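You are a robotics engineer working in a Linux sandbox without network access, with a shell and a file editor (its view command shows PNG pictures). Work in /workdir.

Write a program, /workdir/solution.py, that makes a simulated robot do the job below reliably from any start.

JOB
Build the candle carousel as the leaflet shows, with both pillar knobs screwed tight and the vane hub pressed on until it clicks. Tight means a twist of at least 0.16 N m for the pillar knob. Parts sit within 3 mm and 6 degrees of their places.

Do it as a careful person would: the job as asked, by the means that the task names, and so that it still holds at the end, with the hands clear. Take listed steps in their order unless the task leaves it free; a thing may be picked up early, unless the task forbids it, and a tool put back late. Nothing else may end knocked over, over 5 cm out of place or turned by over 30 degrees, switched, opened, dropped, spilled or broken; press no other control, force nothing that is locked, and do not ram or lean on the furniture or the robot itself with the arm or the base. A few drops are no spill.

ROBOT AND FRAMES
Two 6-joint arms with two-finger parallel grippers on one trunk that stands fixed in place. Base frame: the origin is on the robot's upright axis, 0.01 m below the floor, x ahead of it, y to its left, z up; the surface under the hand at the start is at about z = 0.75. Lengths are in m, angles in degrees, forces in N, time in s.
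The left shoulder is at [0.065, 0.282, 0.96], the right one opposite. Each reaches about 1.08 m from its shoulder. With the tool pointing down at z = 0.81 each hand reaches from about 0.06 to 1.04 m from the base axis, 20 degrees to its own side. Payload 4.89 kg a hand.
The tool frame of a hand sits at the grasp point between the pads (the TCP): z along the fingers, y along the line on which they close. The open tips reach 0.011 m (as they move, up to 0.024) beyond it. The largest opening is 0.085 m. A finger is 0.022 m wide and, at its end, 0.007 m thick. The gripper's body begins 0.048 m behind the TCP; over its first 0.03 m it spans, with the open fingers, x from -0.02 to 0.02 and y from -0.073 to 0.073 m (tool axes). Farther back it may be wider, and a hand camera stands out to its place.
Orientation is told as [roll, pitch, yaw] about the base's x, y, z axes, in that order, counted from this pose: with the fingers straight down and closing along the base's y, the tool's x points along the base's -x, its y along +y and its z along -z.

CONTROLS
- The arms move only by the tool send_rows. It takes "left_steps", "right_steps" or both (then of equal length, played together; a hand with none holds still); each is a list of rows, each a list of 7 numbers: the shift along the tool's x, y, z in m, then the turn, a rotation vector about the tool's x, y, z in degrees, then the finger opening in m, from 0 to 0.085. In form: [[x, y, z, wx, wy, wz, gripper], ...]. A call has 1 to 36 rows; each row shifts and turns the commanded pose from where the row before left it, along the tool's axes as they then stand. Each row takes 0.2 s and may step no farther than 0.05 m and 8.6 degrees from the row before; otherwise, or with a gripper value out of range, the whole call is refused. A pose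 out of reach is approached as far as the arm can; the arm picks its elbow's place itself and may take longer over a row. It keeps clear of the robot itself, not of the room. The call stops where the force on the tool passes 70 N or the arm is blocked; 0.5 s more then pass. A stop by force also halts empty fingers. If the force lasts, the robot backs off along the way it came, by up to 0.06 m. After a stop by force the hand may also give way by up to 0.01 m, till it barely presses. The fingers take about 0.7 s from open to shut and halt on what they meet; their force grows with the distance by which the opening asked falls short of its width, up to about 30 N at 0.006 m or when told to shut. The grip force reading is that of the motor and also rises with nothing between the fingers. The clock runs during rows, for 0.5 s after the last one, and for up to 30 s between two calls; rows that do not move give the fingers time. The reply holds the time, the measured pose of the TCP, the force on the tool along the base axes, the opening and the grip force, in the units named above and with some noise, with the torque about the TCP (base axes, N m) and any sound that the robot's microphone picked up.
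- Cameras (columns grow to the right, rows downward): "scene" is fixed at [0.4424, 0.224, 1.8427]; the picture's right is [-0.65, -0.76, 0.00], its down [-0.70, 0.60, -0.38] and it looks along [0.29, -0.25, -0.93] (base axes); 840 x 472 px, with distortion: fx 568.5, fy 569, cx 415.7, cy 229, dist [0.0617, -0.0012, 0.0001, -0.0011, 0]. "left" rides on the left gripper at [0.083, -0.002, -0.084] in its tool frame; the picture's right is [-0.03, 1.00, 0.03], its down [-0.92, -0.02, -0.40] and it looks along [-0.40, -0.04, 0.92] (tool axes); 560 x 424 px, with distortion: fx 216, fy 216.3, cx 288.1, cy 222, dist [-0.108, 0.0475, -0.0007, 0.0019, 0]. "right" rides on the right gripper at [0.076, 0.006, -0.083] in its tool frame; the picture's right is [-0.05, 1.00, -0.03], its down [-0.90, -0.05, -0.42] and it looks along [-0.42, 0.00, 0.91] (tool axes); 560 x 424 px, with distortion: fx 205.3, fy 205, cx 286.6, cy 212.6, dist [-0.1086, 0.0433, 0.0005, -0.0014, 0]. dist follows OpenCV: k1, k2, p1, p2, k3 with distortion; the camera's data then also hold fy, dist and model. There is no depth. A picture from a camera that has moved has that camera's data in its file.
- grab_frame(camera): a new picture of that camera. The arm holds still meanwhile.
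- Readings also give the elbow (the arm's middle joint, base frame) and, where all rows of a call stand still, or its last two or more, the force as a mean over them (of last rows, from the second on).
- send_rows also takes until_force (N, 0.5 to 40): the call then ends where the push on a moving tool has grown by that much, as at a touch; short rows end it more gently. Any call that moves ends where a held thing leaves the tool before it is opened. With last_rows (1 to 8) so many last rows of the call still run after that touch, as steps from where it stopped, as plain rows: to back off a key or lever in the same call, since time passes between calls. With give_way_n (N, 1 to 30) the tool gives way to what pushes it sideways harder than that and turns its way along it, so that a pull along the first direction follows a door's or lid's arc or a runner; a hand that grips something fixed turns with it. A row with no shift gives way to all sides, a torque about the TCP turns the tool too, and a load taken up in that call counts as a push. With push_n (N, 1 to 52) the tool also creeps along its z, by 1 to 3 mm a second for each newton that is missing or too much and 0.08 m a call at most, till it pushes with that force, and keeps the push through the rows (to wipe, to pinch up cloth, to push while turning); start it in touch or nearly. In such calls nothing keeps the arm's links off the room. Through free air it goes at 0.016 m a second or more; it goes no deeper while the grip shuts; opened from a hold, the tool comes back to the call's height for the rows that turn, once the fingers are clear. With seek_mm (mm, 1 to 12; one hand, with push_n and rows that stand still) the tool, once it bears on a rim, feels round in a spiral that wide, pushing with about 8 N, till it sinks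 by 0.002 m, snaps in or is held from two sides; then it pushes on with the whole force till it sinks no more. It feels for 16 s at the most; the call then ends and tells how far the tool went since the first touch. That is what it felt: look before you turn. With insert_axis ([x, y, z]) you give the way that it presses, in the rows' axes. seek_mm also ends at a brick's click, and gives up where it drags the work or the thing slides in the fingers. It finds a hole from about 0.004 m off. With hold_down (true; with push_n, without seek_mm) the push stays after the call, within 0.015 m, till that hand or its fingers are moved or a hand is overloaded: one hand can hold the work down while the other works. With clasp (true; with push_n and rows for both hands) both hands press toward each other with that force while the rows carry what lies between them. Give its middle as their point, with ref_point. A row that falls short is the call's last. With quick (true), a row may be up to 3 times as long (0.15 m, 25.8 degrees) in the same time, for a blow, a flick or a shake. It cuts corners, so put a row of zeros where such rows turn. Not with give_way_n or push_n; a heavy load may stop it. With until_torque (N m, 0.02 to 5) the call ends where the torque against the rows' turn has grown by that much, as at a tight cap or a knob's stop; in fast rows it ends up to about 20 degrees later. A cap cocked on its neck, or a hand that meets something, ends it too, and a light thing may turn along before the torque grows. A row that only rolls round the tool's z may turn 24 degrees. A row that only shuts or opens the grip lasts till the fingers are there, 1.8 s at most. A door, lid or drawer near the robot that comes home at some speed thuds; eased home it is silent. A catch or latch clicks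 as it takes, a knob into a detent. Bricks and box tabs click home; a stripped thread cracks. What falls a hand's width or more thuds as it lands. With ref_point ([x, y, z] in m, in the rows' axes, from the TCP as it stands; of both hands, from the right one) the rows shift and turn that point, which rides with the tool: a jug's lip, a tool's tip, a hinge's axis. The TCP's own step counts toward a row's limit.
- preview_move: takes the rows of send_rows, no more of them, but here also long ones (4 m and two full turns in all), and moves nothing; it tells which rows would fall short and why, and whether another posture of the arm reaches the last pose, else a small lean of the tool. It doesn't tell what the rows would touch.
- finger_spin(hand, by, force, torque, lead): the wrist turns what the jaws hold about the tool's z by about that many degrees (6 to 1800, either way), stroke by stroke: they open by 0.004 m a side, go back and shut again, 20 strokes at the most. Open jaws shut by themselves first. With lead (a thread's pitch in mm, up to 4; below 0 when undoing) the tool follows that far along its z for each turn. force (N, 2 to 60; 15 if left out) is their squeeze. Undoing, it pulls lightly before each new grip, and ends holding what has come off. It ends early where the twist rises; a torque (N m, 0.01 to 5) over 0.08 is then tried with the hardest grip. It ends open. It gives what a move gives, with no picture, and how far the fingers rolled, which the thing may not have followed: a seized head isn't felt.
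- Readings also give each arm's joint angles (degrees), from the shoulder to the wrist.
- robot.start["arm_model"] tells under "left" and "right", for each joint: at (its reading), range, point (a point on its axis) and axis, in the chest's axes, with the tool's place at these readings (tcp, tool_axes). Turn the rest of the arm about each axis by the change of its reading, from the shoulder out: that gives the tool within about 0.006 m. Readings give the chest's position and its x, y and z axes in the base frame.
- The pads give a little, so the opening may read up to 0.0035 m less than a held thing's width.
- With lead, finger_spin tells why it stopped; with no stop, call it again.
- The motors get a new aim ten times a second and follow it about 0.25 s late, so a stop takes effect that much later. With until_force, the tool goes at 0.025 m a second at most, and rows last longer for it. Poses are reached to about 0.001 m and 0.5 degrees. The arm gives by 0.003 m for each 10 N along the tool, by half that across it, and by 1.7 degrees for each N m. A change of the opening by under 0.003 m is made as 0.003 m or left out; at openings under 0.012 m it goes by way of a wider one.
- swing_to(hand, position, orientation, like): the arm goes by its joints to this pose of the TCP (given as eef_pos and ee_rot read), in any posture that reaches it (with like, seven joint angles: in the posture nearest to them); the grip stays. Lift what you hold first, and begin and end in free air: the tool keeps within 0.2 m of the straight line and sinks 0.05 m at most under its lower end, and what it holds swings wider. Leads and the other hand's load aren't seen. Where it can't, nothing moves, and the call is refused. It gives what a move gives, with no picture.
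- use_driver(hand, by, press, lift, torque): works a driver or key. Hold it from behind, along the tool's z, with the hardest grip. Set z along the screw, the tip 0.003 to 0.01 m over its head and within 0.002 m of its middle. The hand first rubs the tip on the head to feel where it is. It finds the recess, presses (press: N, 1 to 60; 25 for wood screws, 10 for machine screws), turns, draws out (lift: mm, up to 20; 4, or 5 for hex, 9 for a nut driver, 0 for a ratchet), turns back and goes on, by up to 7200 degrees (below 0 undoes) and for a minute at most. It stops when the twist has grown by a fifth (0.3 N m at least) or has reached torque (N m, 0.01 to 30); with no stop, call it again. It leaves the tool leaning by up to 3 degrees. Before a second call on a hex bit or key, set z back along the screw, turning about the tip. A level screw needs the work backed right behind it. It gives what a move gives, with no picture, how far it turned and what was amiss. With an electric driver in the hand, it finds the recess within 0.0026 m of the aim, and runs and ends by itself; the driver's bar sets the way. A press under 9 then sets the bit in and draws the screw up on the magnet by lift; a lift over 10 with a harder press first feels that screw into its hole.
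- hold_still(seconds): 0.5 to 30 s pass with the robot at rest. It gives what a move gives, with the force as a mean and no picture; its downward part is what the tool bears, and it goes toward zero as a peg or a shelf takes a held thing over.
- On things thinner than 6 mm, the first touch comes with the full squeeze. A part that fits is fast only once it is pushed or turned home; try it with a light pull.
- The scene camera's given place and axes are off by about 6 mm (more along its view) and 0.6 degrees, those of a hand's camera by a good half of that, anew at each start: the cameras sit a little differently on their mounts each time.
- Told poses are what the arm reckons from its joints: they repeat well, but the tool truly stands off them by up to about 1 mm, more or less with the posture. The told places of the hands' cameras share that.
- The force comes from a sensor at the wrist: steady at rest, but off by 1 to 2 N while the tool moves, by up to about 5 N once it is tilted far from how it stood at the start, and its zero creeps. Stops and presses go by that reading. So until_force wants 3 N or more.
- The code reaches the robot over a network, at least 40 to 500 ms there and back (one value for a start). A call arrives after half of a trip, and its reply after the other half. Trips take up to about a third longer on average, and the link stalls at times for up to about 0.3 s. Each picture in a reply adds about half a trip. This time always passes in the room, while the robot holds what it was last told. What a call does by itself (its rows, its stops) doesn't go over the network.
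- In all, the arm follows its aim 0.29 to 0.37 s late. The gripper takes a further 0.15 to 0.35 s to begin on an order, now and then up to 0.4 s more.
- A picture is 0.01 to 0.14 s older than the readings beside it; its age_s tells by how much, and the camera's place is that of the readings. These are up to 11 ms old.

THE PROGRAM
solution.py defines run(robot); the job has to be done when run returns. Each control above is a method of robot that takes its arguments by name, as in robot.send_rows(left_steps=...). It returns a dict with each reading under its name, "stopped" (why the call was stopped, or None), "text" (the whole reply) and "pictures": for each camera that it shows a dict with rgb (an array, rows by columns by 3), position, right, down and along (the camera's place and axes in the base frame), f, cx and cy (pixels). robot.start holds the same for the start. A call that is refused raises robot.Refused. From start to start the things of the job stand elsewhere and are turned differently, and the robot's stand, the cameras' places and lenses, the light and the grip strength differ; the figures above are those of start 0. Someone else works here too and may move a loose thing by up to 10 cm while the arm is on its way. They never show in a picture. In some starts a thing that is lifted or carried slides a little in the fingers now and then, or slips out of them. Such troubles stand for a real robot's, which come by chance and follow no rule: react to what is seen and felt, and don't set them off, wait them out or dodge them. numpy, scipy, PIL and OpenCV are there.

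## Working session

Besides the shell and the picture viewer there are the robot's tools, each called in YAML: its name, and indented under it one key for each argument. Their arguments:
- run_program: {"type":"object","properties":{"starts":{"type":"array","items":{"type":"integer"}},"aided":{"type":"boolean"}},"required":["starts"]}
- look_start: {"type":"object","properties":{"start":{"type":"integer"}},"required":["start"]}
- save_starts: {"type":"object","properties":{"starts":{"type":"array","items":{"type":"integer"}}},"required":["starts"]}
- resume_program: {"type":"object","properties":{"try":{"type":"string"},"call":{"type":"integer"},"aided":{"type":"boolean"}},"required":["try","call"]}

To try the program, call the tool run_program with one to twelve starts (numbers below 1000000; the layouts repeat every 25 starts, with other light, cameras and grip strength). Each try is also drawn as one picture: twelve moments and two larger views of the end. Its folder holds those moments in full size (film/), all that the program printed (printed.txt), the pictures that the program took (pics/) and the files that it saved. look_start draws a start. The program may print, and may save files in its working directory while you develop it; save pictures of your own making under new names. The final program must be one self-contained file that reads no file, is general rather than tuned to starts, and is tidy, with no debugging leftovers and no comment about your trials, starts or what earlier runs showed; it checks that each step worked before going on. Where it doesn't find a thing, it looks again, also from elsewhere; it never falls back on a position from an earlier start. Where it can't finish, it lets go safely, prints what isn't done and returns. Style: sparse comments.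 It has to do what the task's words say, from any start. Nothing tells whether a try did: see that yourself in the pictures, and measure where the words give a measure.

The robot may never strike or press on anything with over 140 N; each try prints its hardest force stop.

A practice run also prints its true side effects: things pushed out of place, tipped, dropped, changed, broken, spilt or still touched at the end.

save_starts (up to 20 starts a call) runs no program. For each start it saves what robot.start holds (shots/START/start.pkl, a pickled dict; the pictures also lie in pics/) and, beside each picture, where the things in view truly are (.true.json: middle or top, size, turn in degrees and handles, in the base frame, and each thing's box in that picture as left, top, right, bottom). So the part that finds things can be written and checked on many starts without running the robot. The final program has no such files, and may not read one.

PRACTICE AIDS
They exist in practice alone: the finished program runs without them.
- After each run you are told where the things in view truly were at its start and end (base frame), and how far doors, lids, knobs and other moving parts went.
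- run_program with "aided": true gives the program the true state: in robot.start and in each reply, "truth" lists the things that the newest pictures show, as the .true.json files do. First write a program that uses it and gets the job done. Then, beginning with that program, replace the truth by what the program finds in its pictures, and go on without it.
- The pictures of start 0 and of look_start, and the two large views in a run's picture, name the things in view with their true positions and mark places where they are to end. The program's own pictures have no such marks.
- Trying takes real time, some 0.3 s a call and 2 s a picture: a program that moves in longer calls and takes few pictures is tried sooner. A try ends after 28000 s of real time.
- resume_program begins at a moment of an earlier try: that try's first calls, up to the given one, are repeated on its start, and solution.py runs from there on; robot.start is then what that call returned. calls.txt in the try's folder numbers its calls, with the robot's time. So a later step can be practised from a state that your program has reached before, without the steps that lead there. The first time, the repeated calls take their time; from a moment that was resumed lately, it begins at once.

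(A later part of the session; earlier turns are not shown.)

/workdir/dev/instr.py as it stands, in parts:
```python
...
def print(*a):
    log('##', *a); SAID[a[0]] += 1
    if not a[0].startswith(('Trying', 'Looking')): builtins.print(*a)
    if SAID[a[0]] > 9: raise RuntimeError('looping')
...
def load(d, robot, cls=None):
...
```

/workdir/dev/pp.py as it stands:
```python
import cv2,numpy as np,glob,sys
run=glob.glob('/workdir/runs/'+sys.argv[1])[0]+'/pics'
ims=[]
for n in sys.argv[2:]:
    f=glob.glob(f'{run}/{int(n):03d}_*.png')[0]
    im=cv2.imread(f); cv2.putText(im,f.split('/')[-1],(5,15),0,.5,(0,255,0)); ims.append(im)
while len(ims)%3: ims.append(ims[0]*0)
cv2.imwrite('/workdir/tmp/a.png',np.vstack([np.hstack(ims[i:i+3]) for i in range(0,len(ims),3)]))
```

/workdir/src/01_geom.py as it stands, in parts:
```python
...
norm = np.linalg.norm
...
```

run_program:
  starts: [507,523,510,522,521,519]

```text
start 507: the program ran to its end; ended at 1686 s after 779 calls; force stops 0; side effects: none; picture: runs/074_start507/film.png
truly, at the start (base frame, m): carousel base middle [0.857, -0.326, 0.827], turned 174.0 degrees; turntable middle [0.857, -0.644, 0.828], turned -27.0 degrees; snowman middle [0.577, -0.419, 0.779], turned -158.0 degrees; fir tree middle [0.639, -0.378, 0.779], turned -12.0 degrees; fir tree middle [0.671, -0.672, 0.779], turned 17.0 degrees; pillar middle [0.763, -0.464, 0.817], turned 59.0 degrees; pillar middle [0.761, -0.504, 0.817], turned -7.0 degrees; crossbar middle [0.605, -0.207, 0.755], turned 104.0 degrees; vane middle [0.805, 0.158, 0.756], turned 179.0 degrees; vane middle [0.701, -0.255, 0.756], turned -95.0 degrees; vane middle [0.756, 0.037, 0.756], turned 71.0 degrees; vane middle [1.016, 0.026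, 0.756], turned -104.0 degrees; vane middle [0.855, -0.172, 0.756], turned 148.0 degrees; vane middle [0.953, -0.118, 0.756], turned -29.0 degrees; cream tealight middle [0.571, -0.496, 0.757], turned 166.0 degrees; cream tealight middle [0.576, -0.334, 0.757], turned -106.0 degrees
truly, at the end (base frame, m): carousel base middle [0.857, -0.327, 0.827], turned 173.0 degrees; turntable middle [0.857, -0.327, 0.85], turned -130.0 degrees; snowman middle [0.852, -0.353, 0.831], turned -62.0 degrees; fir tree middle [0.836, -0.31, 0.832], turned -51.0 degrees; fir tree middle [0.882, -0.318, 0.832], turned -158.0 degrees; pillar middle [0.783, -0.317, 0.827], turned 126.0 degrees; pillar middle [0.93, -0.336, 0.827], turned -60.0 degrees; crossbar middle [0.857, -0.327, 0.889], turned 173.0 degrees; vane middle [0.804, -0.368, 0.931], turned -142.0 degrees; vane middle [0.918, -0.352, 0.931], turned -22.0 degrees; vane middle [0.909, -0.286, 0.932], turned 38.0 degrees; vane middle [0.847, -0.261, 0.932], turned 98.0 degrees; vane middle [0.795, -0.302, 0.932], turned 158.0 degrees; vane middle [0.866, -0.393, 0.931], turned -82.0 degrees; cream tealight middle [0.81, -0.267, 0.78], turned -141.0 degrees; cream tealight middle [0.797, -0.373, 0.78], turned -143.0 degrees
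Trying again: the vane is hard to get at.
The carousel is built.

start 523: the program ran to its end; ended at 1672 s after 812 calls; force stops 0; side effects: none; picture: runs/074_start523/film.png
truly, at the start (base frame, m): carousel base middle [0.879, -0.092, 0.81], turned -36.0 degrees; turntable middle [0.629, -0.455, 0.811], turned -99.0 degrees; snowman middle [0.579, -0.389, 0.762], turned -166.0 degrees; fir tree middle [0.705, -0.135, 0.762], turned -141.0 degrees; fir tree middle [0.971, -0.455, 0.762], turned -54.0 degrees; pillar middle [0.878, -0.301, 0.8], turned -130.0 degrees; pillar middle [0.841, -0.378, 0.8], turned -94.0 degrees; crossbar middle [0.649, -0.051, 0.738], turned -97.0 degrees; vane middle [0.795, 0.389, 0.739], turned 163.0 degrees; vane middle [0.657, 0.083, 0.739], turned 169.0 degrees; vane middle [0.733, 0.176, 0.755], turned 75.0 degrees; vane middle [0.965, 0.249, 0.739], turned 155.0 degrees; vane middle [0.918, 0.2, 0.753], turned 16.0 degrees; vane middle [1.062, 0.122, 0.739], turned -91.0 degrees; cream tealight middle [0.595, -0.282, 0.74], turned 165.0 degrees; cream tealight middle [0.625, -0.182, 0.74], turned 97.0 degrees
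truly, at the end (base frame, m): carousel base middle [0.858, -0.12, 0.81], turned -73.0 degrees; turntable middle [0.858, -0.121, 0.833], turned 168.0 degrees; snowman middle [0.832, -0.129, 0.814], turned -107.0 degrees; fir tree middle [0.864, -0.094, 0.814], turned 102.0 degrees; fir tree middle [0.878, -0.139, 0.814], turned 83.0 degrees; pillar middle [0.837, -0.049, 0.81], turned -157.0 degrees; pillar middle [0.88, -0.191, 0.81], turned -19.0 degrees; crossbar middle [0.858, -0.121, 0.872], turned 107.0 degrees; vane middle [0.794, -0.1, 0.914], turned 161.0 degrees; vane middle [0.808, -0.165, 0.914], turned -139.0 degrees; vane middle [0.907, -0.077, 0.915], turned 41.0 degrees; vane middle [0.844, -0.056, 0.914], turned 101.0 degrees; vane middle [0.92, -0.142, 0.915], turned -19.0 degrees; vane middle [0.871, -0.186, 0.914], turned -79.0 degrees; cream tealight middle [0.894, -0.053, 0.762], turned 91.0 degrees; cream tealight middle [0.822, -0.186, 0.762], turned 112.0 degrees
Trying again: something has been moved.
Looking for the tealight.
The carousel is built.

start 510: the program ran to its end; ended at 1762 s after 819 calls; force stops 0; side effects: none; picture: runs/074_start510/film.png
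truly, at the start (base frame, m): carousel base middle [0.866, -0.24, 0.818], turned -101.0 degrees; turntable middle [0.804, -0.565, 0.831], turned 37.0 degrees; snowman middle [0.753, -0.463, 0.77], turned -63.0 degrees; fir tree middle [0.715, -0.573, 0.77], turned 142.0 degrees; fir tree middle [0.804, -0.068, 0.77], turned 158.0 degrees; pillar middle [0.845, -0.426, 0.808], turned 135.0 degrees; pillar middle [0.845, -0.489, 0.808], turned -28.0 degrees; crossbar middle [0.693, -0.179, 0.746], turned 86.0 degrees; vane middle [0.822, 0.118, 0.747], turned -121.0 degrees; vane middle [0.764, 0.23, 0.747], turned -127.0 degrees; vane middle [0.764, -0.01, 0.762], turned -9.0 degrees; vane middle [1.035, 0.133, 0.747], turned -98.0 degrees; vane middle [0.934, 0.0, 0.762], turned 17.0 degrees; vane middle [0.955, -0.069, 0.762], turned 17.0 degrees; cream tealight middle [0.64, -0.196, 0.748], turned 173.0 degrees; cream tealight middle [0.691, -0.365, 0.748], turned -175.0 degrees
truly, at the end (base frame, m): carousel base middle [0.867, -0.24, 0.818], turned -101.0 degrees; turntable middle [0.866, -0.24, 0.841], turned -138.0 degrees; snowman middle [0.848, -0.22, 0.822], turned -82.0 degrees; fir tree middle [0.858, -0.265, 0.822], turned -116.0 degrees; fir tree middle [0.892, -0.234, 0.823], turned -100.0 degrees; pillar middle [0.853, -0.313, 0.818], turned -152.0 degrees; pillar middle [0.88, -0.167, 0.818], turned -77.0 degrees; crossbar middle [0.866, -0.24, 0.88], turned 79.0 degrees; vane middle [0.8, -0.228, 0.922], turned 170.0 degrees; vane middle [0.843, -0.177, 0.922], turned 110.0 degrees; vane middle [0.822, -0.291, 0.922], turned -130.0 degrees; vane middle [0.888, -0.302, 0.923], turned -70.0 degrees; vane middle [0.908, -0.189, 0.923], turned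 50.0 degrees; vane middle [0.931, -0.252, 0.923], turned -10.0 degrees; cream tealight middle [0.909, -0.302, 0.77], turned 133.0 degrees; cream tealight middle [0.804, -0.282, 0.77], turned -141.0 degrees
Looking for the vane.
The carousel is built.

start 522: the program ran to its end; ended at 2844 s after 1242 calls; force stops 0; side effects: none; picture: runs/074_start522/film.png
truly, at the start (base frame, m): carousel base middle [0.902, -0.164, 0.811], turned -172.0 degrees; turntable middle [0.88, -0.552, 0.812], turned 1.0 degrees; snowman middle [1.004, -0.414, 0.763], turned -73.0 degrees; fir tree middle [0.649, -0.136, 0.763], turned -119.0 degrees; fir tree middle [0.821, -0.355, 0.763], turned -102.0 degrees; pillar middle [0.92, -0.343, 0.801], turned -42.0 degrees; pillar middle [0.921, -0.415, 0.801], turned -96.0 degrees; crossbar middle [0.74, -0.18, 0.739], turned 100.0 degrees; vane middle [0.788, 0.287, 0.74], turned 165.0 degrees; vane middle [0.67, -0.039, 0.74], turned -121.0 degrees; vane middle [0.775, 0.039, 0.756], turned -10.0 degrees; vane middle [0.914, 0.242, 0.74], turned 135.0 degrees; vane middle [0.914, 0.136, 0.756], turned 13.0 degrees; vane middle [1.029, 0.187, 0.74], turned -103.0 degrees; cream tealight middle [0.618, -0.447, 0.741], turned 70.0 degrees; cream tealight middle [0.636, -0.357, 0.741], turned -69.0 degrees
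truly, at the end (base frame, m): carousel base middle [0.871, -0.183, 0.811], turned 115.0 degrees; turntable middle [0.871, -0.183, 0.834], turned -84.0 degrees; snowman middle [0.887, -0.205, 0.816], turned 81.0 degrees; fir tree middle [0.844, -0.185, 0.815], turned -128.0 degrees; fir tree middle [0.882, -0.158, 0.816], turned 144.0 degrees; pillar middle [0.84, -0.116, 0.811], turned 32.0 degrees; pillar middle [0.903, -0.25, 0.811], turned -177.0 degrees; crossbar middle [0.872, -0.183, 0.873], turned -65.0 degrees; vane middle [0.804, -0.182, 0.915], turned 179.0 degrees; vane middle [0.836, -0.24, 0.915], turned -121.0 degrees; vane middle [0.937, -0.185, 0.916], turned -1.0 degrees; vane middle [0.905, -0.126, 0.915], turned 59.0 degrees; vane middle [0.839, -0.125, 0.915], turned 119.0 degrees; vane middle [0.903, -0.241, 0.916], turned -61.0 degrees; cream tealight middle [0.897, -0.112, 0.764], turned 124.0 degrees; cream tealight middle [0.845, -0.254, 0.764], turned -104.0 degrees
Trying again: something has been moved.
Looking for the turntable.
Trying again: the fingers met something beside the turntable.
Looking for the turntable.
Trying again: the fingers met something beside the turntable.
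Looking for the turntable.
Trying again: the fingers met something beside the turntable.
Looking for the turntable.
Trying again: the fingers met something beside the turntable.
Looking for the turntable.
Looking for the stand.
Looking for the pillar.
Trying again: something has been moved.
Looking for the pillar.
Trying again: something has been moved.
Looking for the snowman.
Trying again: the snowman is hard to get at.
Trying again: the snowman is hard to get at.
Trying again: the vane could not be lined up.
Trying again: the vane could not be lined up.
Trying again: the vane could not be lined up.
Trying again: the vane could not be lined up.
Trying again: the vane could not be lined up.
Trying again: the vane could not be lined up.
Trying again: the vane could not be lined up.
Looking for the vane.
Trying again: the vane could not be lined up.
Trying again: the vane could not be lined up.
The carousel is built.

start 521: the program ran to its end; ended at 1798 s after 924 calls; force stops 0; side effects: none; picture: runs/074_start521/film.png
truly, at the start (base frame, m): carousel base middle [0.857, -0.012, 0.825], turned -115.0 degrees; turntable middle [0.982, -0.407, 0.826], turned -171.0 degrees; snowman middle [0.834, -0.216, 0.777], turned 165.0 degrees; fir tree middle [0.664, -0.13, 0.777], turned -78.0 degrees; fir tree middle [0.707, -0.428, 0.777], turned 161.0 degrees; pillar middle [0.905, -0.248, 0.815], turned 128.0 degrees; pillar middle [0.917, -0.285, 0.815], turned -50.0 degrees; crossbar middle [0.655, 0.017, 0.753], turned 78.0 degrees; vane middle [0.706, 0.429, 0.754], turned 64.0 degrees; vane middle [0.808, 0.261, 0.769], turned -9.0 degrees; vane middle [0.795, 0.152, 0.754], turned 3.0 degrees; vane middle [1.057, 0.294,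 0.754], turned -99.0 degrees; vane middle [0.965, 0.308, 0.754], turned 67.0 degrees; vane middle [1.002, 0.16, 0.754], turned -31.0 degrees; cream tealight middle [0.598, -0.384, 0.755], turned 35.0 degrees; cream tealight middle [0.784, -0.322, 0.755], turned 109.0 degrees
truly, at the end (base frame, m): carousel base middle [0.796, -0.018, 0.825], turned -71.0 degrees; turntable middle [0.797, -0.017, 0.848], turned 11.0 degrees; snowman middle [0.771, -0.008, 0.829], turned 179.0 degrees; fir tree middle [0.817, 0.0, 0.829], turned 112.0 degrees; fir tree middle [0.802, -0.043, 0.829], turned -84.0 degrees; pillar middle [0.772, 0.053, 0.825], turned 100.0 degrees; pillar middle [0.821, -0.087, 0.825], turned -40.0 degrees; crossbar middle [0.796, -0.017, 0.887], turned -71.0 degrees; vane middle [0.837, -0.069, 0.93], turned -53.0 degrees; vane middle [0.757, 0.037, 0.929], turned 127.0 degrees; vane middle [0.731, -0.024, 0.929], turned -173.0 degrees; vane middle [0.823, 0.045, 0.928], turned 67.0 degrees; vane middle [0.771, -0.077, 0.93], turned -113.0 degrees; vane middle [0.863, -0.008, 0.929], turned 7.0 degrees; cream tealight middle [0.83, 0.05, 0.777], turned -25.0 degrees; cream tealight middle [0.865, -0.051, 0.777], turned 113.0 degrees
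Looking for the vane.
Looking for the vane.
Looking for the vane.
The carousel is built.

start 519: the program ran to its end; ended at 1831 s after 913 calls; force stops 0; side effects: none; picture: runs/074_start519/film.png
truly, at the start (base frame, m): carousel base middle [0.808, -0.156, 0.821], turned -101.0 degrees; turntable middle [0.801, -0.593, 0.834], turned -9.0 degrees; snowman middle [0.991, -0.235, 0.773], turned 30.0 degrees; fir tree middle [0.683, -0.505, 0.773], turned -92.0 degrees; fir tree middle [0.849, -0.342, 0.773], turned -72.0 degrees; pillar middle [0.853, -0.448, 0.811], turned -153.0 degrees; pillar middle [0.821, -0.477, 0.811], turned 0.0 degrees; crossbar middle [0.612, -0.2, 0.749], turned 75.0 degrees; vane middle [0.73, 0.28, 0.75], turned -130.0 degrees; vane middle [0.838, 0.302, 0.75], turned 82.0 degrees; vane middle [0.795, 0.096, 0.75], turned 95.0 degrees; vane middle [1.055, 0.191, 0.75], turned -21.0 degrees; vane middle [1.023, 0.088, 0.75], turned 169.0 degrees; vane middle [0.955, -0.005, 0.75], turned -140.0 degrees; cream tealight middle [0.654, -0.583, 0.751], turned -101.0 degrees; cream tealight middle [0.566, -0.538, 0.751], turned -26.0 degrees
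truly, at the end (base frame, m): carousel base middle [0.805, -0.154, 0.821], turned -102.0 degrees; turntable middle [0.805, -0.155, 0.844], turned -58.0 degrees; snowman middle [0.828, -0.167, 0.826], turned 107.0 degrees; fir tree middle [0.782, -0.169, 0.825], turned -46.0 degrees; fir tree middle [0.804, -0.127, 0.825], turned -160.0 degrees; pillar middle [0.789, -0.227, 0.821], turned 59.0 degrees; pillar middle [0.821, -0.082, 0.821], turned -52.0 degrees; crossbar middle [0.805, -0.154, 0.883], turned 77.0 degrees; vane middle [0.785, -0.091, 0.925], turned 107.0 degrees; vane middle [0.739, -0.14, 0.925], turned 167.0 degrees; vane middle [0.869, -0.17, 0.926], turned -13.0 degrees; vane middle [0.824, -0.218, 0.926], turned -73.0 degrees; vane middle [0.849, -0.106, 0.926], turned 47.0 degrees; vane middle [0.759, -0.203, 0.925], turned -133.0 degrees; cream tealight middle [0.765, -0.091, 0.774], turned -106.0 degrees; cream tealight middle [0.846, -0.217, 0.774], turned -23.0 degrees
Trying again: something has been moved.
Looking for the tealight.
Trying again: the tealight slipped out of the fingers.
Looking for the tealight.
Trying again: the vane slipped out of the fingers.
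Looking for the vane.
Trying again: something has been moved.
Looking for the vane.
The carousel is built.
```

```bash
cd /workdir && python3 dev/judge.py - <<E
507 b857,-327,827,173 T857,-327,850,-130 s852,-353,831 t836,-310,832 t882,-318,832 p783,-317,827 p930,-336,827 c857,-327,889 v804,-368,931,-142 v918,-352,931,-22 v909,-286,932,38 v847,-261,932,98 v795,-302,932,158 v866,-393,931,-82 l810,-267,780 l797,-373,780
523 b858,-120,810,-73 T858,-121,833,168 s832,-129,814 t864,-94,814 t878,-139,814 p837,-49,810 p880,-191,810 c858,-121,872 v794,-100,914,161 v808,-165,914,-139 v907,-77,915,41 v844,-56,914,101 v920,-142,915,-19 v871,-186,914,-79 l894,-53,762 l822,-186,762
510 b867,-240,818,-101 T866,-240,841,-138 s848,-220,822 t858,-265,822 t892,-234,823 p853,-313,818 p880,-167,818 c866,-240,880 v800,-228,922,170 v843,-177,922,110 v822,-291,922,-130 v888,-302,923,-70 v908,-189,923,50 v931,-252,923,-10 l909,-302,770 l804,-282,770
522 b871,-183,811,115 T871,-183,834,-84 s887,-205,816 t844,-185,815 t882,-158,816 p840,-116,811 p903,-250,811 c872,-183,873 v804,-182,915,179 v836,-240,915,-121 v937,-185,916,-1 v905,-126,915,59 v839,-125,915,119 v903,-241,916,-61 l897,-112,764 l845,-254,764
521 b796,-18,825,-71 T797,-17,848,11 s771,-8,829 t817,0,829 t802,-43,829 p772,53,825 p821,-87,825 c796,-17,887 v837,-69,930,-53 v757,37,929,127 v731,-24,929,-173 v823,45,928,67 v771,-77,930,-113 v863,-8,929,7 l830,50,777 l865,-51,777
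519 b805,-154,821,-102 T805,-155,844,-58 s828,-167,826 t782,-169,825 t804,-127,825 p789,-227,821 p821,-82,821 c805,-154,883 v785,-91,925,107 v739,-140,925,167 v869,-170,926,-13 v824,-218,926,-73 v849,-106,926,47 v759,-203,925,-133 l765,-91,774 l846,-217,774
E
python3 dev/ends.py 074 507:.857,-.327,.827 523:.858,-.12,.81 510:.867,-.24,.818 522:.871,-.183,.811 521:.796,-.018,.825 519:.805,-.154,.821
```

```text
507 turntable 1:0.0 crossbar 1:0.0 pillar 2:1.1 tealight 2:1.6 tree 2:1.1 snowman 1:0.7 vane 6:1.4 vyaw 0
523 turntable 1:1.0 crossbar 1:1.0 pillar 2:0.7 tealight 2:1.1 tree 2:0.9 snowman 1:0.7 vane 6:2.2 vyaw 0
510 turntable 1:1.0 crossbar 1:1.0 pillar 2:1.2 tealight 2:0.8 tree 2:1.8 snowman 1:0.9 vane 6:2.6 vyaw 0
522 turntable 1:0.0 crossbar 1:1.0 pillar 2:0.7 tealight 2:1.2 tree 2:1.1 snowman 1:1.0 vane 6:1.3 vyaw 0
521 turntable 1:1.4 crossbar 1:1.0 pillar 2:1.3 tealight 2:1.6 tree 2:1.7 snowman 1:1.3 vane 6:2.7 vyaw 0
519 turntable 1:1.0 crossbar 1:0.0 pillar 2:0.9 tealight 2:1.3 tree 2:0.7 snowman 1:1.3 vane 6:1.9 vyaw 0
```

View /workdir/tmp/a.png

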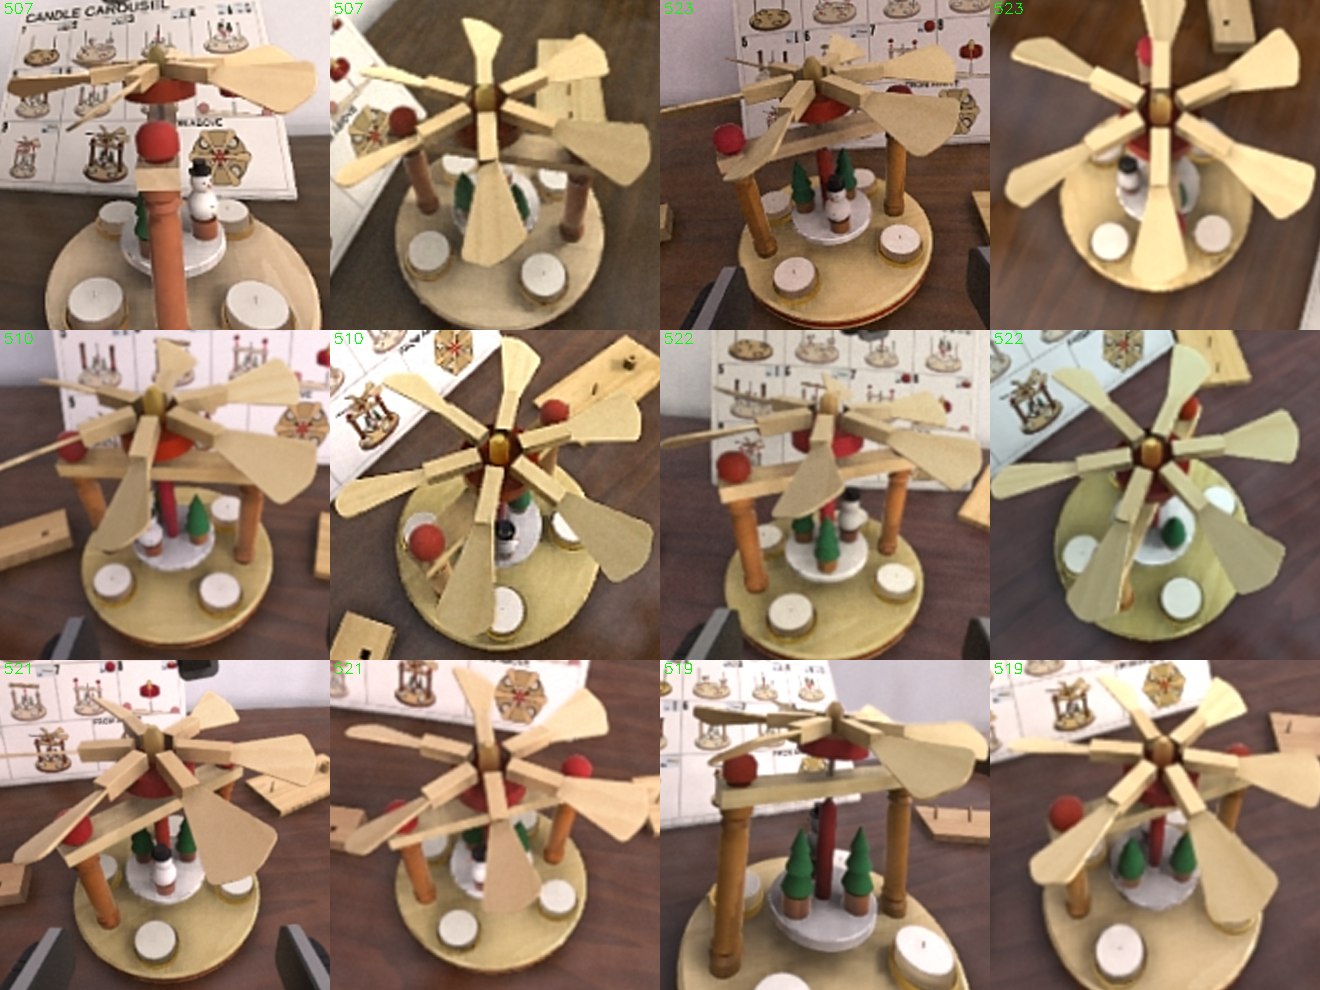

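View /workdir/runs/074_start522/film.png

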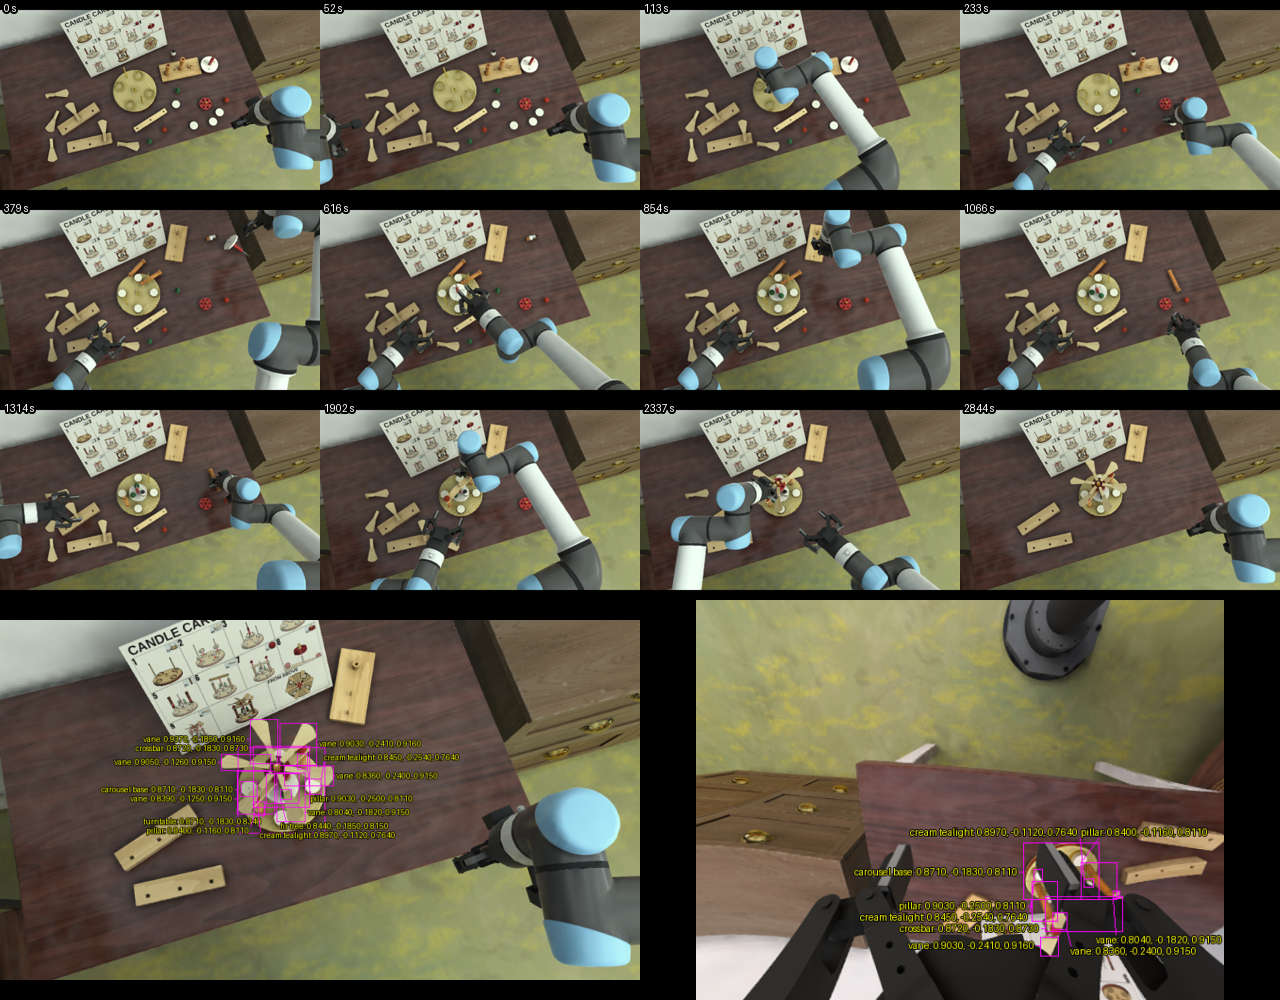

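```bash
cd /workdir && cat src/*.py | cmp - solution.py; python3 - <<'E'
import glob,json,numpy as np
for f in sorted(glob.glob('runs/074_start522/pics/*.json'),key=lambda f:int(f.split('/')[-1].split('_')[0])):
    n=int(f.split('/')[-1].split('_')[0])
    if 140<n<260:
        d=json.load(open(f)); print(f.split('/')[-1][:-5],np.round(d['position'],2).tolist(),end='; ')
E
echo; awk '$2>300 && $2<385' runs/074_start522/calls.txt | tr '\n' ';'
```

```text
141_left [0.68, 0.07, 0.8]; 148_right [0.78, -0.2, 0.93]; 149_left [0.68, 0.07, 0.8]; 152_right [0.54, -0.43, 0.91]; 155_right [0.54, -0.43, 0.87]; 168_right [0.84, -0.16, 0.9]; 169_left [0.68, 0.07, 0.8]; 174_right [0.84, -0.16, 0.88]; 175_left [0.68, 0.07, 0.8]; 185_right [0.85, -0.16, 0.91]; 186_left [0.68, 0.07, 0.8]; 192_right [0.51, -0.46, 0.86]; 195_right [0.53, -0.46, 0.83]; 204_right [0.9, -0.1, 0.86]; 205_left [0.68, 0.07, 0.8]; 210_right [0.9, -0.1, 0.84]; 211_left [0.68, 0.07, 0.8]; 220_right [0.89, -0.07, 0.88]; 221_left [0.68, 0.07, 0.8]; 226_right [0.8, -0.53, 0.99]; 233_right [0.81, -0.52, 1.02]; 236_right [0.83, -0.8, 0.98]; 238_right [0.93, -0.3, 0.98]; 243_right [0.84, -0.78, 0.91]; 251_right [0.98, -0.73, 1.02]; 255_right [0.86, -0.48, 0.98]; 257_right [0.64, -0.72, 0.98]; 
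176 300.9 s send_rows;177 301.9 s send_rows;178 302.2 s grab_frame;179 302.5 s grab_frame;180 304.0 s send_rows;181 305.1 s send_rows;182 306.2 s send_rows;183 307.2 s send_rows;184 309.9 s send_rows;185 311.6 s send_rows;186 313.5 s send_rows;187 313.7 s grab_frame;188 314.2 s grab_frame;189 316.4 s send_rows;190 318.1 s send_rows;191 321.2 s send_rows;192 322.4 s send_rows;193 322.7 s grab_frame;194 324.0 s send_rows;195 325.4 s send_rows;196 327.5 s send_rows;197 328.5 s send_rows;198 329.6 s send_rows;199 329.8 s grab_frame;200 331.1 s send_rows;201 334.6 s send_rows;202 334.8 s grab_frame;203 340.9 s send_rows;204 341.1 s grab_frame;205 360.0 s send_rows;206 363.6 s send_rows;207 365.3 s send_rows;208 365.6 s grab_frame;209 366.8 s send_rows;210 368.8 s send_rows;211 370.0 s send_rows;212 371.9 s send_rows;213 374.1 s send_rows;214 376.8 s send_rows;215 378.7 s send_rows;216 379.1 s grab_frame;217 380.3 s send_rows;218 383.7 s send_rows;219 384.0 s grab_frame;
```

```bash
cd /workdir && python3 dev/pp.py 074_start522 220 221 226 233 236 238
```

```text
(no output)
```

View /workdir/tmp/a.png

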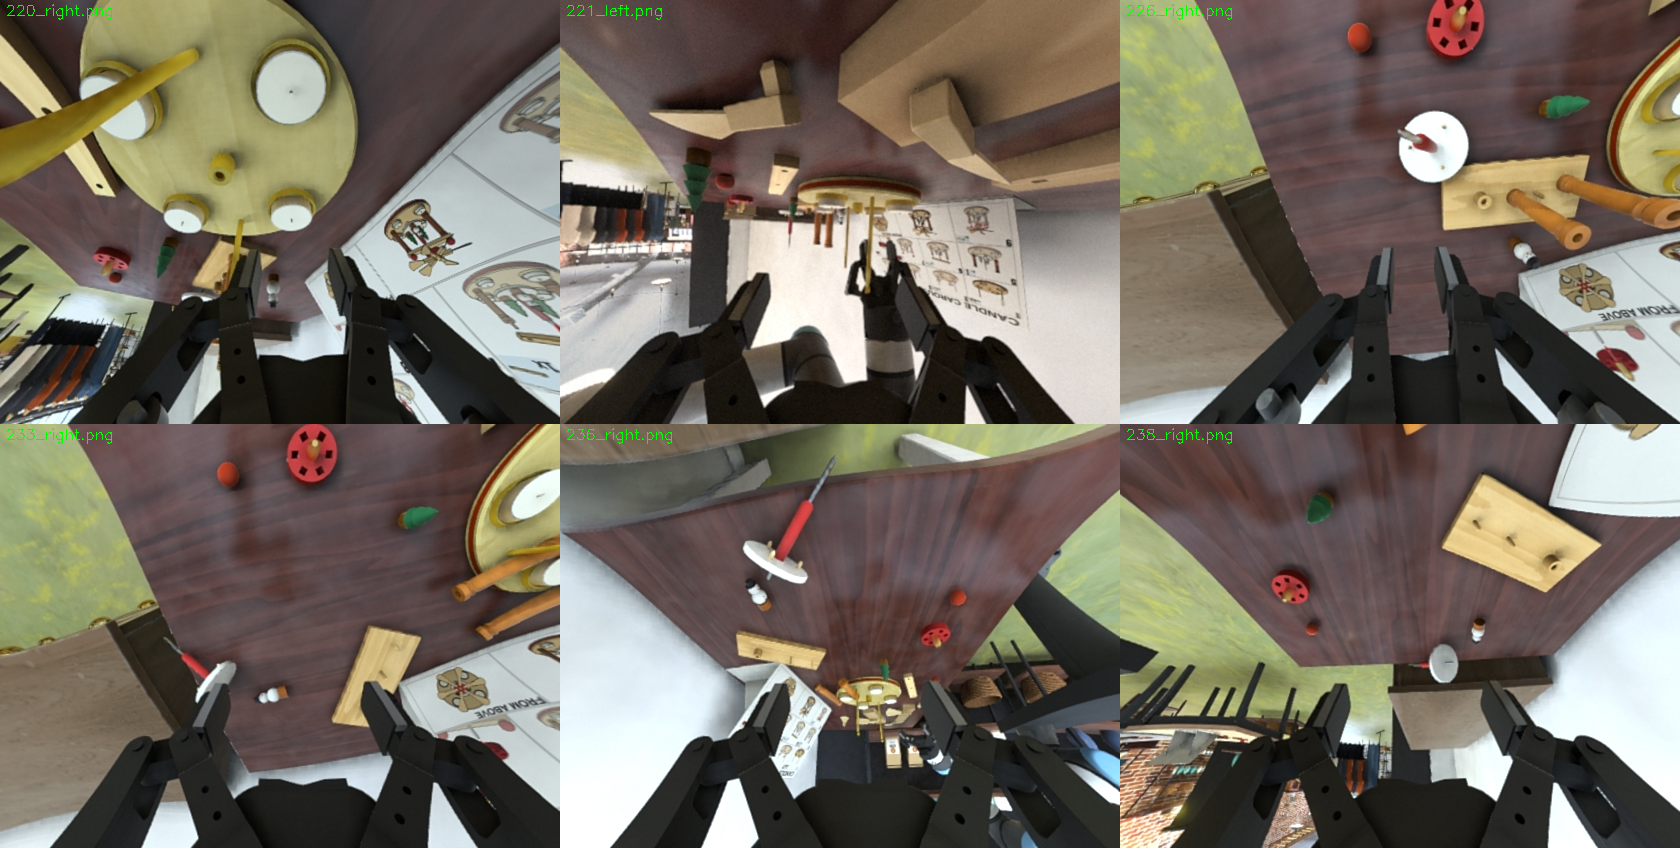

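```bash
cd /workdir && sed -n 254,449p src/09_build.py; python3 - <<'E'
import glob,json,numpy as np
for f in sorted(glob.glob('runs/074_start522/pics/*.json'),key=lambda f:int(f.split('/')[-1].split('_')[0]))[-125:]:
    d=json.load(open(f)); print(f.split('/')[-1][:-5].replace('_right','R').replace('_left','L'),*np.round(np.array(d['position'])*100).astype(int),end='; ')
E
```

```text
    def watch(self, arm, point, then):
        """Sets the other hand's camera where it sees the held thing meet its seat from the side."""
        watcher, thing, space = self.other(arm), arm.held, self.space()
        balls = np.vstack([arm.body(pose) for pose in [arm.aim, *then]])
        low = shifted(arm.pose, -Z * 0.012)
        solids = [(t.shape, low @ t.local if t is thing else t.pose) for t in self.scene.things]
        solids.append((arm.hand(arm.opening).shape, low))
        chosen = np.argsort(norm(thing.shape.skin[:200], axis=1))[:90]
        skin = apply(low @ thing.local, thing.shape.skin[chosen] + 2 * MM * thing.shape.normals[chosen])
        seat = ring(6 * MM, (3 if thing.kind in PLUGS else -4) * MM, point)
        candidates = [(watcher.aim, point - apply(watcher.aim, watcher.lens[:3, 3]))]
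        ahead = unit(candidates[0][1]) @ (watcher.aim @ watcher.lens)[:3, :3]
        candidates = candidates * int(ahead[2] > 0.85 and -0.4 < ahead[1] < -0.05)
        candidates += outlooks(watcher, point, (8, 18, 28, 40, 55), (0.17, 0.21, 0.26, 0.33))

        def awkwardness(pose, sight):
            way = unit(sight)
            grazing = ramp(-way[2], 0.5, 0.25) * (thing.kind == "vane" and not self.mounted("vane"))
            tried = sum(norm(way - other) < 0.4 for other in self.tried_sights)
            return 6 * norm(sight) - 2 * min(0.8, abs(way @ low[:3, 1])) + watcher.effort(pose) + 3 * grazing + tried

        queue = sorted((awkwardness(*candidate), k, False) for k, candidate in enumerate(candidates))
        while queue:
            cost, k, rated = heapq.heappop(queue)
            pose, sight = candidates[k]
            if rated:
                if legs := [[]] if pose is watcher.aim else space.route(watcher, pose, 0, arm.body(arm.aim), WIDE):
                    self.drive(watcher, legs, WIDE)
                    self.tried_sights.append(unit(sight))
                    return [arm, watcher]
            elif apart(watcher, [pose], balls, 0.03) and space.room(watcher, pose, WIDE) > TRANSIT + 4 * MM:
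                seen = [in_sight(point - sight, points, solids, balls[:ARM_BALLS]).mean() for points in (skin, seat)]
                heapq.heappush(queue, (cost + ramp(seen[0], 0.3, 0) + 1.5 * ramp(seen[1], 0.6, 0), k, True))
        return [arm]

    def guides(self, kind):
        return [self.the(name) for name in ["base", *GUIDES.get(kind, [])]]

    def riders(self, rotor):
        return [t for t in self.scene.things if t.parent is rotor and rotor.kind in ROTORS]

    def play(self, part):
        return freedom(0, 0, 0.1, 8) if part.kind == "turntable" and self.mounted("crossbar") else PLAY[part.kind]

    def measure(self, views, guides, thing=None, reaches=COARSE):
        """Fits the guiding parts and the thing over them together, so that the cameras' errors cancel."""
        parts = [(t, t.local, np.eye(4), self.play(t)) for t in guides]
        if thing and thing.parent in self.arms:
            pad = thing.parent.pads()
            parts.append((thing, pad, inverse(pad) @ thing.local, IN_FINGERS[thing.kind]))
        elif thing:
            parts.append((thing, thing.local, np.eye(4), freedom(1, 1, 3, 3)))
        tolds, sigmas = [view.told for view in views], np.array([part[3] for part in parts])

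        def update(x):
            changes = np.zeros(sigmas.shape)
            changes[sigmas > 0] = x[3 * len(views):]
            for view, told, shift in zip(views, tolds, x[:3 * len(views)].reshape(-1, 3)):
                view.told = shifted(told, shift)
            for (part, before, after, _), change in zip(parts, changes):
                part.local = before @ frame(change[:3], change[3:]) @ after

        shown = dict.fromkeys(t for part in parts for t in [part[0], *self.riders(part[0])])
        focus = thing and apply(thing.pose, np.array([Z * 0] + RODS * (thing.kind == "crossbar")) * MM)
        solve(list(itertools.product(shown, views)), update, [0.7 * MM] * 3 * len(views) + [*sigmas[sigmas > 0]],
              self.scene.things, reaches, focus)
        return [agreement(part[0], views, self.scene.things) for part in parts]

    def locate(self, views, guides, thing=None):
        """Measures the guiding parts, searching farther for any that doesn't fit, and then a held thing."""
        things, befores = self.scene.things, [part.local for part in guides]
        scores = self.measure(views, guides)
        for part, before, score in zip(guides, befores, scores):
            if score < 0.55 and part.kind != "crossbar":
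                period = ROTORS[part.kind].period if part.kind in ROTORS else 20
                axes, trials = part.pose, [(-score - 0.06, part.local)]
                for part.local in [before @ spin for spin in spins(period, period / 8)]:
                    fit = refine(part, views, self.play(part), things, axes, reaches=(8, 6, 4, 2))
                    trials.append((-fit, part.local))
                part.local = cheapest(trials)[1]
        reoriented = [self.orient(part, views) for part in guides if part.kind in ROTORS]
        if thing:
            self.find_in_fingers(views, thing)
        if thing or min(scores) < 0.55 or any(reoriented):
            scores = self.measure(views, guides, thing, FINE)
        if scores[0] < 0.3 and not guides[0].alarms:
            guides[0].lost = True
            raise Trouble("the base has been moved")

    def orient(self, rotor, views):
        """A rotor may roll on by itself, which only its pegs and riders show. Returns how far it has."""
        things, fitted, riders = self.scene.things, rotor.local, self.riders(rotor)
        period, step, doubt, *_ = ROTORS[rotor.kind]
        pegs = [Thing("peg", seat) for seat in self.free_seats("tree") if rotor.kind == "turntable"]
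        for peg in pegs:
            peg.attach(rotor)
        trials = []
        for angle in [angle for angle in range(-180, 180, step) if riders or abs(angle) <= period / 2]:
            rotor.local = fitted @ frame(turn=Z * angle * DEG)
            fit = sum(evidence(rider, views, things) for rider in riders)
            fit += sum(evidence(peg, views, [t for t in things if t is not rotor]) for peg in pegs)
            trials.append((doubt * bool(angle) + abs(angle) / 1500 - fit, angle, rotor.local))
        _, angle, rotor.local = cheapest(trials)
        return angle

    def find_in_fingers(self, views, thing):
        """Tries the ways in which a held thing may have slid. The farther, the better it has to fit."""
        arm, usual, trials = thing.parent, IN_FINGERS[thing.kind], []
        arm.settle()
        pad = arm.pads()
        origins = inverse(pad) @ thing.local, inverse(arm.hold @ pad)

        def fit(origin, x=0, z=0, turn=0, play=usual, reaches=FINE):
            thing.local = pad @ frame((x * MM, 0, z * MM), Y * turn * DEG) @ origin
            score = refine(thing, views, play, self.scene.things, arm.pose @ pad, reaches=reaches)
            slips = [inverse(pad) @ thing.local @ inverse(other) for other in origins]
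            slip = min(norm([*slip[:3, 3], *turn_of(slip)] / usual) + 0.5 * k for k, slip in enumerate(slips))
            if play is usual or score > 0.55 and arm.pinches(thing):
                trials.append((0.08 * math.log(1 + slip / 2.5) - score, thing.local))

        fit(origins[1])
        fit(origins[0], reaches=COARSE)
        for slide in itertools.product([0], (0, 3, 6), (0, -4, 4)):
            fit(origins[0], *slide)
        for slide in itertools.product((0, -6, 6, -12, 12), (0, 8, 16, 24, -8), (0, -10, 10, -24, 24, -44, 44)):
            if cheapest(trials)[0] > -0.55:
                fit(origins[0], *slide, FAR_SLIDE, COARSE)
        thing.local = cheapest(trials)[1]

    def mount(self, arm, goal):
        thing, kind = arm.held, arm.held.kind
        bearer, entry, guides = self.the(SEATS[kind].bearer), SEATS[kind].entry, self.guides(kind)
        seat, pose = inverse(bearer.pose) @ goal, goal @ inverse(thing.local)
        hover, then = shifted(pose, Z * (entry + HOVER)), [pose, backed(pose)]
        aside = pose[:3, 1] * math.copysign(0.035, pose[:3, 1] @ (arm.root - pose[:3, 3]))
        then += {"crossbar": [shifted(hover, aside)], "knob": [pose @ spin for spin in spins(360, 30)]}.get(kind, [])
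        self.shunned.append(pose)
        arm.misses, arm.clicks = arm.misses + 1, 0
        self.travel(arm, hover, then)
        cameras = self.watch(arm, goal[:3, 3] + Z * entry, then)

        def target():
            return bearer.pose @ seat

        def spindle():
            return shifted(target(), (apply(guides[1].pose, SPINDLE_TIP) - target()[:3, 3]) * (1, 1, 0))

        try:
            self.locate([self.look(camera) for camera in cameras], guides, thing)
            if kind == "crossbar":
                self.engage(cameras, guides, spindle, entry, 30 * MM, aside)
                turntable, entry = guides.pop(), 22.5 * MM
                turntable.local = frame(turntable.local[:3, 3], Z * heading(turntable.local[:3, 0]))
            self.engage(cameras, guides, target, entry)
        except Trouble:
            if arm.held:
                arm.shift(Z * max(0, hover[2, 3] - arm.aim[2, 3]), 0.006)
            raise
        if kind == "hub":
            self.press_home(arm)
        if kind == "knob":
            self.tighten(arm)
        self.release(arm)
        self.take_over(thing, target(), [self.look(camera) for camera in cameras])

    def take_over(self, thing, seat, views):
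        """Counts a thing on a seat as part of the carousel, if these views bear that out."""
        thing.pose = seat @ {"vane": DROOP, "knob": frame(-Z * KNOB_TRAVEL)}.get(thing.kind, np.eye(4))
        thing.attach(self.the(SEATS[thing.kind].bearer))
        if thing.kind == "hub":
            self.locate(views, self.guides("hub") + [thing])
        else:
            self.check(thing, views)
        self.start_afresh()
        for view in views:
            self.audit(view)

    def check(self, thing, views):
        """Sees whether a mounted thing sits in its place, at last from more sides. If not, it is loose again."""
        seat, guides = thing.local, self.guides(thing.kind)
        shift, tilt = {"tealight": (3, 6), "knob": (4.5, 20)}.get(thing.kind, (3, 10))
        for effort in range(3):
            thing.local = seat
            with contextlib.suppress(Trouble):
                views = self.peer(thing.middle, views, 2 * (effort == 2))
            if effort:
                self.locate(views, guides)
            score = self.measure(views, guides, thing)[-1]
            off = inverse(seat) @ thing.local
            if score > (0.3 if effort else 0.5) and norm(off[:3, 3]) < shift * MM and lean(off) < tilt * DEG:
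                thing.local = seat @ frame(turn=turn_of(off) * (thing.kind in PLAY))
                return
        thing.attach(None)
        thing.sunk, thing.lost, thing.rejected = SEATS[thing.kind].entry + 12 * MM, score < 0.5, True
        raise Trouble(f"the {thing.kind} does not sit right")

725R 76 -29 89; 728R 76 -28 85; 741R 84 -8 103; 742L 56 -18 101; 747R 80 -10 101; 748L 56 -18 101; 755R 84 -8 99; 756L 56 -18 101; 765R 83 -7 102; 766L 56 -18 101; 772R 59 -22 90; 775R 59 -22 86; 783R 77 -12 102; 784L 60 10 94; 789R 77 -12 101; 790L 60 10 94; 800R 76 -9 105; 801L 60 10 94; 805R 61 -51 90; 808R 62 -51 87; 816R 82 -26 102; 817L 66 -3 94; 822R 83 -26 101; 823L 66 -3 94; 834R 82 -26 101; 835L 66 -3 94; 849R 82 -25 105; 850L 66 -3 94; 853R 63 -42 92; 856R 63 -42 88; 866R 79 -20 106; 867L 82 14 96; 870R 79 -20 104; 871L 82 14 96; 881R 79 -20 108; 882L 82 14 96; 886R 69 -16 85; 889R 68 -14 82; 901R 75 -14 104; 902L 88 1 102; 906R 75 -14 102; 907L 88 1 102; 915R 73 -13 107; 916L 88 1 102; 920R 70 5 94; 923R 69 5 90; 936R 86 -15 107; 937L 67 -20 99; 940R 86 -16 106; 941L 67 -20 99; 949R 87 -17 110; 950L 67 -20 99; 957R 75 10 88; 960R 77 10 85; 973R 81 -24 101; 974L 79 0 98; 979R 81 -24 100; 980L 79 0 98; 988R 79 -25 104; 989L 79 0 98; 992L 65 30 81; 995L 68 30 78; 1010L 84 -3 99; 1011R 75 -27 98; 1013L 84 -3 97; 1014R 75 -27 98; 1019L 84 1 100; 1020R 75 -27 98; 1026R 83 -25 107; 1033R 79 -15 107; 1036L 81 31 84; 1039L 83 30 80; 1051L 74 -12 101; 1052R 72 -39 96; 1060L 73 -12 101; 1061R 82 -35 102; 1068L 74 -12 101; 1069R 89 -42 96; 1075L 76 -8 101; 1076R 69 -32 105; 1083L 80 -5 100; 1084R 56 -27 97; 1094L 61 -2 81; 1098R 59 -27 88; 1101R 62 -27 85; 1111R 88 -25 104; 1112L 63 -7 97; 1121R 88 -25 104; 1122L 68 -16 102; 1131R 81 -16 104; 1132L 85 1 99; 1137R 81 -16 103; 1138L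 85 1 99; 1147R 80 -15 106; 1148L 85 1 99; 1153L 95 16 90; 1156L 97 15 86; 1172L 54 -12 85; 1176R 60 -5 102; 1179R 72 -33 98; 1181R 86 -9 104; 1186R 64 -8 92; 1189R 65 -10 89; 1203R 78 -50 85; 1208R 82 -12 107; 1214R 87 -27 107; 1218R 53 -38 88; 1221R 54 -40 85; 1235R 81 -17 104; 1236L 85 1 99; 1244R 81 -17 104; 1245L 79 -1 109; 1254R 62 -32 88; 1259R 80 -14 107; 1265R 84 -26 107; 1269R 62 -32 88; 1272R 63 -35 85; 1287R 84 -13 104; 1288L 63 -20 100; 1293R 84 -13 103; 1294L 63 -20 100; 1302R 83 -12 106; 1303L 63 -20 100; 1306R 76 -8 117; 1308R 85 -33 118; 
```

```bash
cd /workdir && sed -n 450,470p src/09_build.py; cat > tmp/c.py <<'E'
import cv2,numpy as np,glob,sys,json
p=np.array([.871,-.183,.915]); ims=[]
for n in sys.argv[1:]:
    f=glob.glob(f'/workdir/runs/074_start522/pics/{n}_*.json')[0]
    d=json.load(open(f)); v=p-d['position']; c=np.array([v@d['right'],v@d['down'],v@d['along']])
    uv=cv2.projectPoints(c[None],np.zeros(3),np.zeros(3),np.array([[d['f'],0,d['cx']],[0,d.get('fy',d['f']),d['cy']],[0,0,1.]]),np.array(d['dist'],float))[0].ravel()
    k=330/(.16*d['f']/np.linalg.norm(c)); im=cv2.warpAffine(cv2.imread(f[:-4]+'png'),np.array([[k,0,165-k*uv[0]],[0,k,165-k*uv[1]]]),(330,330),flags=cv2.INTER_CUBIC)
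    if d['down'][2]>0: im=im[::-1,::-1].copy()
    cv2.putText(im,f.split('/')[-1][:-5],(3,13),0,.5,(0,255,0)); ims.append(im)
while len(ims)%4: ims.append(ims[0]*0)
cv2.imwrite('/workdir/tmp/a.png',np.vstack([np.hstack(ims[i:i+4]) for i in range(0,len(ims),4)]))
E
python3 tmp/c.py 1051 1052 1060 1061 1075 1076 1111 1112 1121 1122 1235 1236
```

```text
    def engage(self, cameras, guides, target, entry, end=0.0, aside=0):
        """Lines the held thing up over its seat and lowers it by touch until it is `end` above it."""
        arm = cameras[0]
        thing = arm.held
        slack = SLACK.get(thing.kind, 2.3 * MM)

        def over(height, offset):
            if thing.kind == "knob" and norm(thing.local[:2, 3]) > 2.5 * MM:
                arm.misses = 2
                raise Trouble("the knob is too far off the wrist's axis to be spun")
            pose = shifted(target(), Z * height + offset) @ inverse(thing.local)
            if arm.joints(pose) is not None and gap(pose, arm.aim)[1] < 10 * DEG:
                arm.move(pose, 4 * MM, until_force=6)
            if np.greater(gap(pose, arm.aim), (3 * MM, 5 * DEG)).any():
                arm.misses -= 0.6
                raise Trouble(f"the {thing.kind} could not be lined up")
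            arm.trim(thing.local[:3, 3], [*(target()[:3, 3] + offset)[:2], thing.place[2]])

        def left():
            return thing.place[2] - target()[2, 3] - end
```

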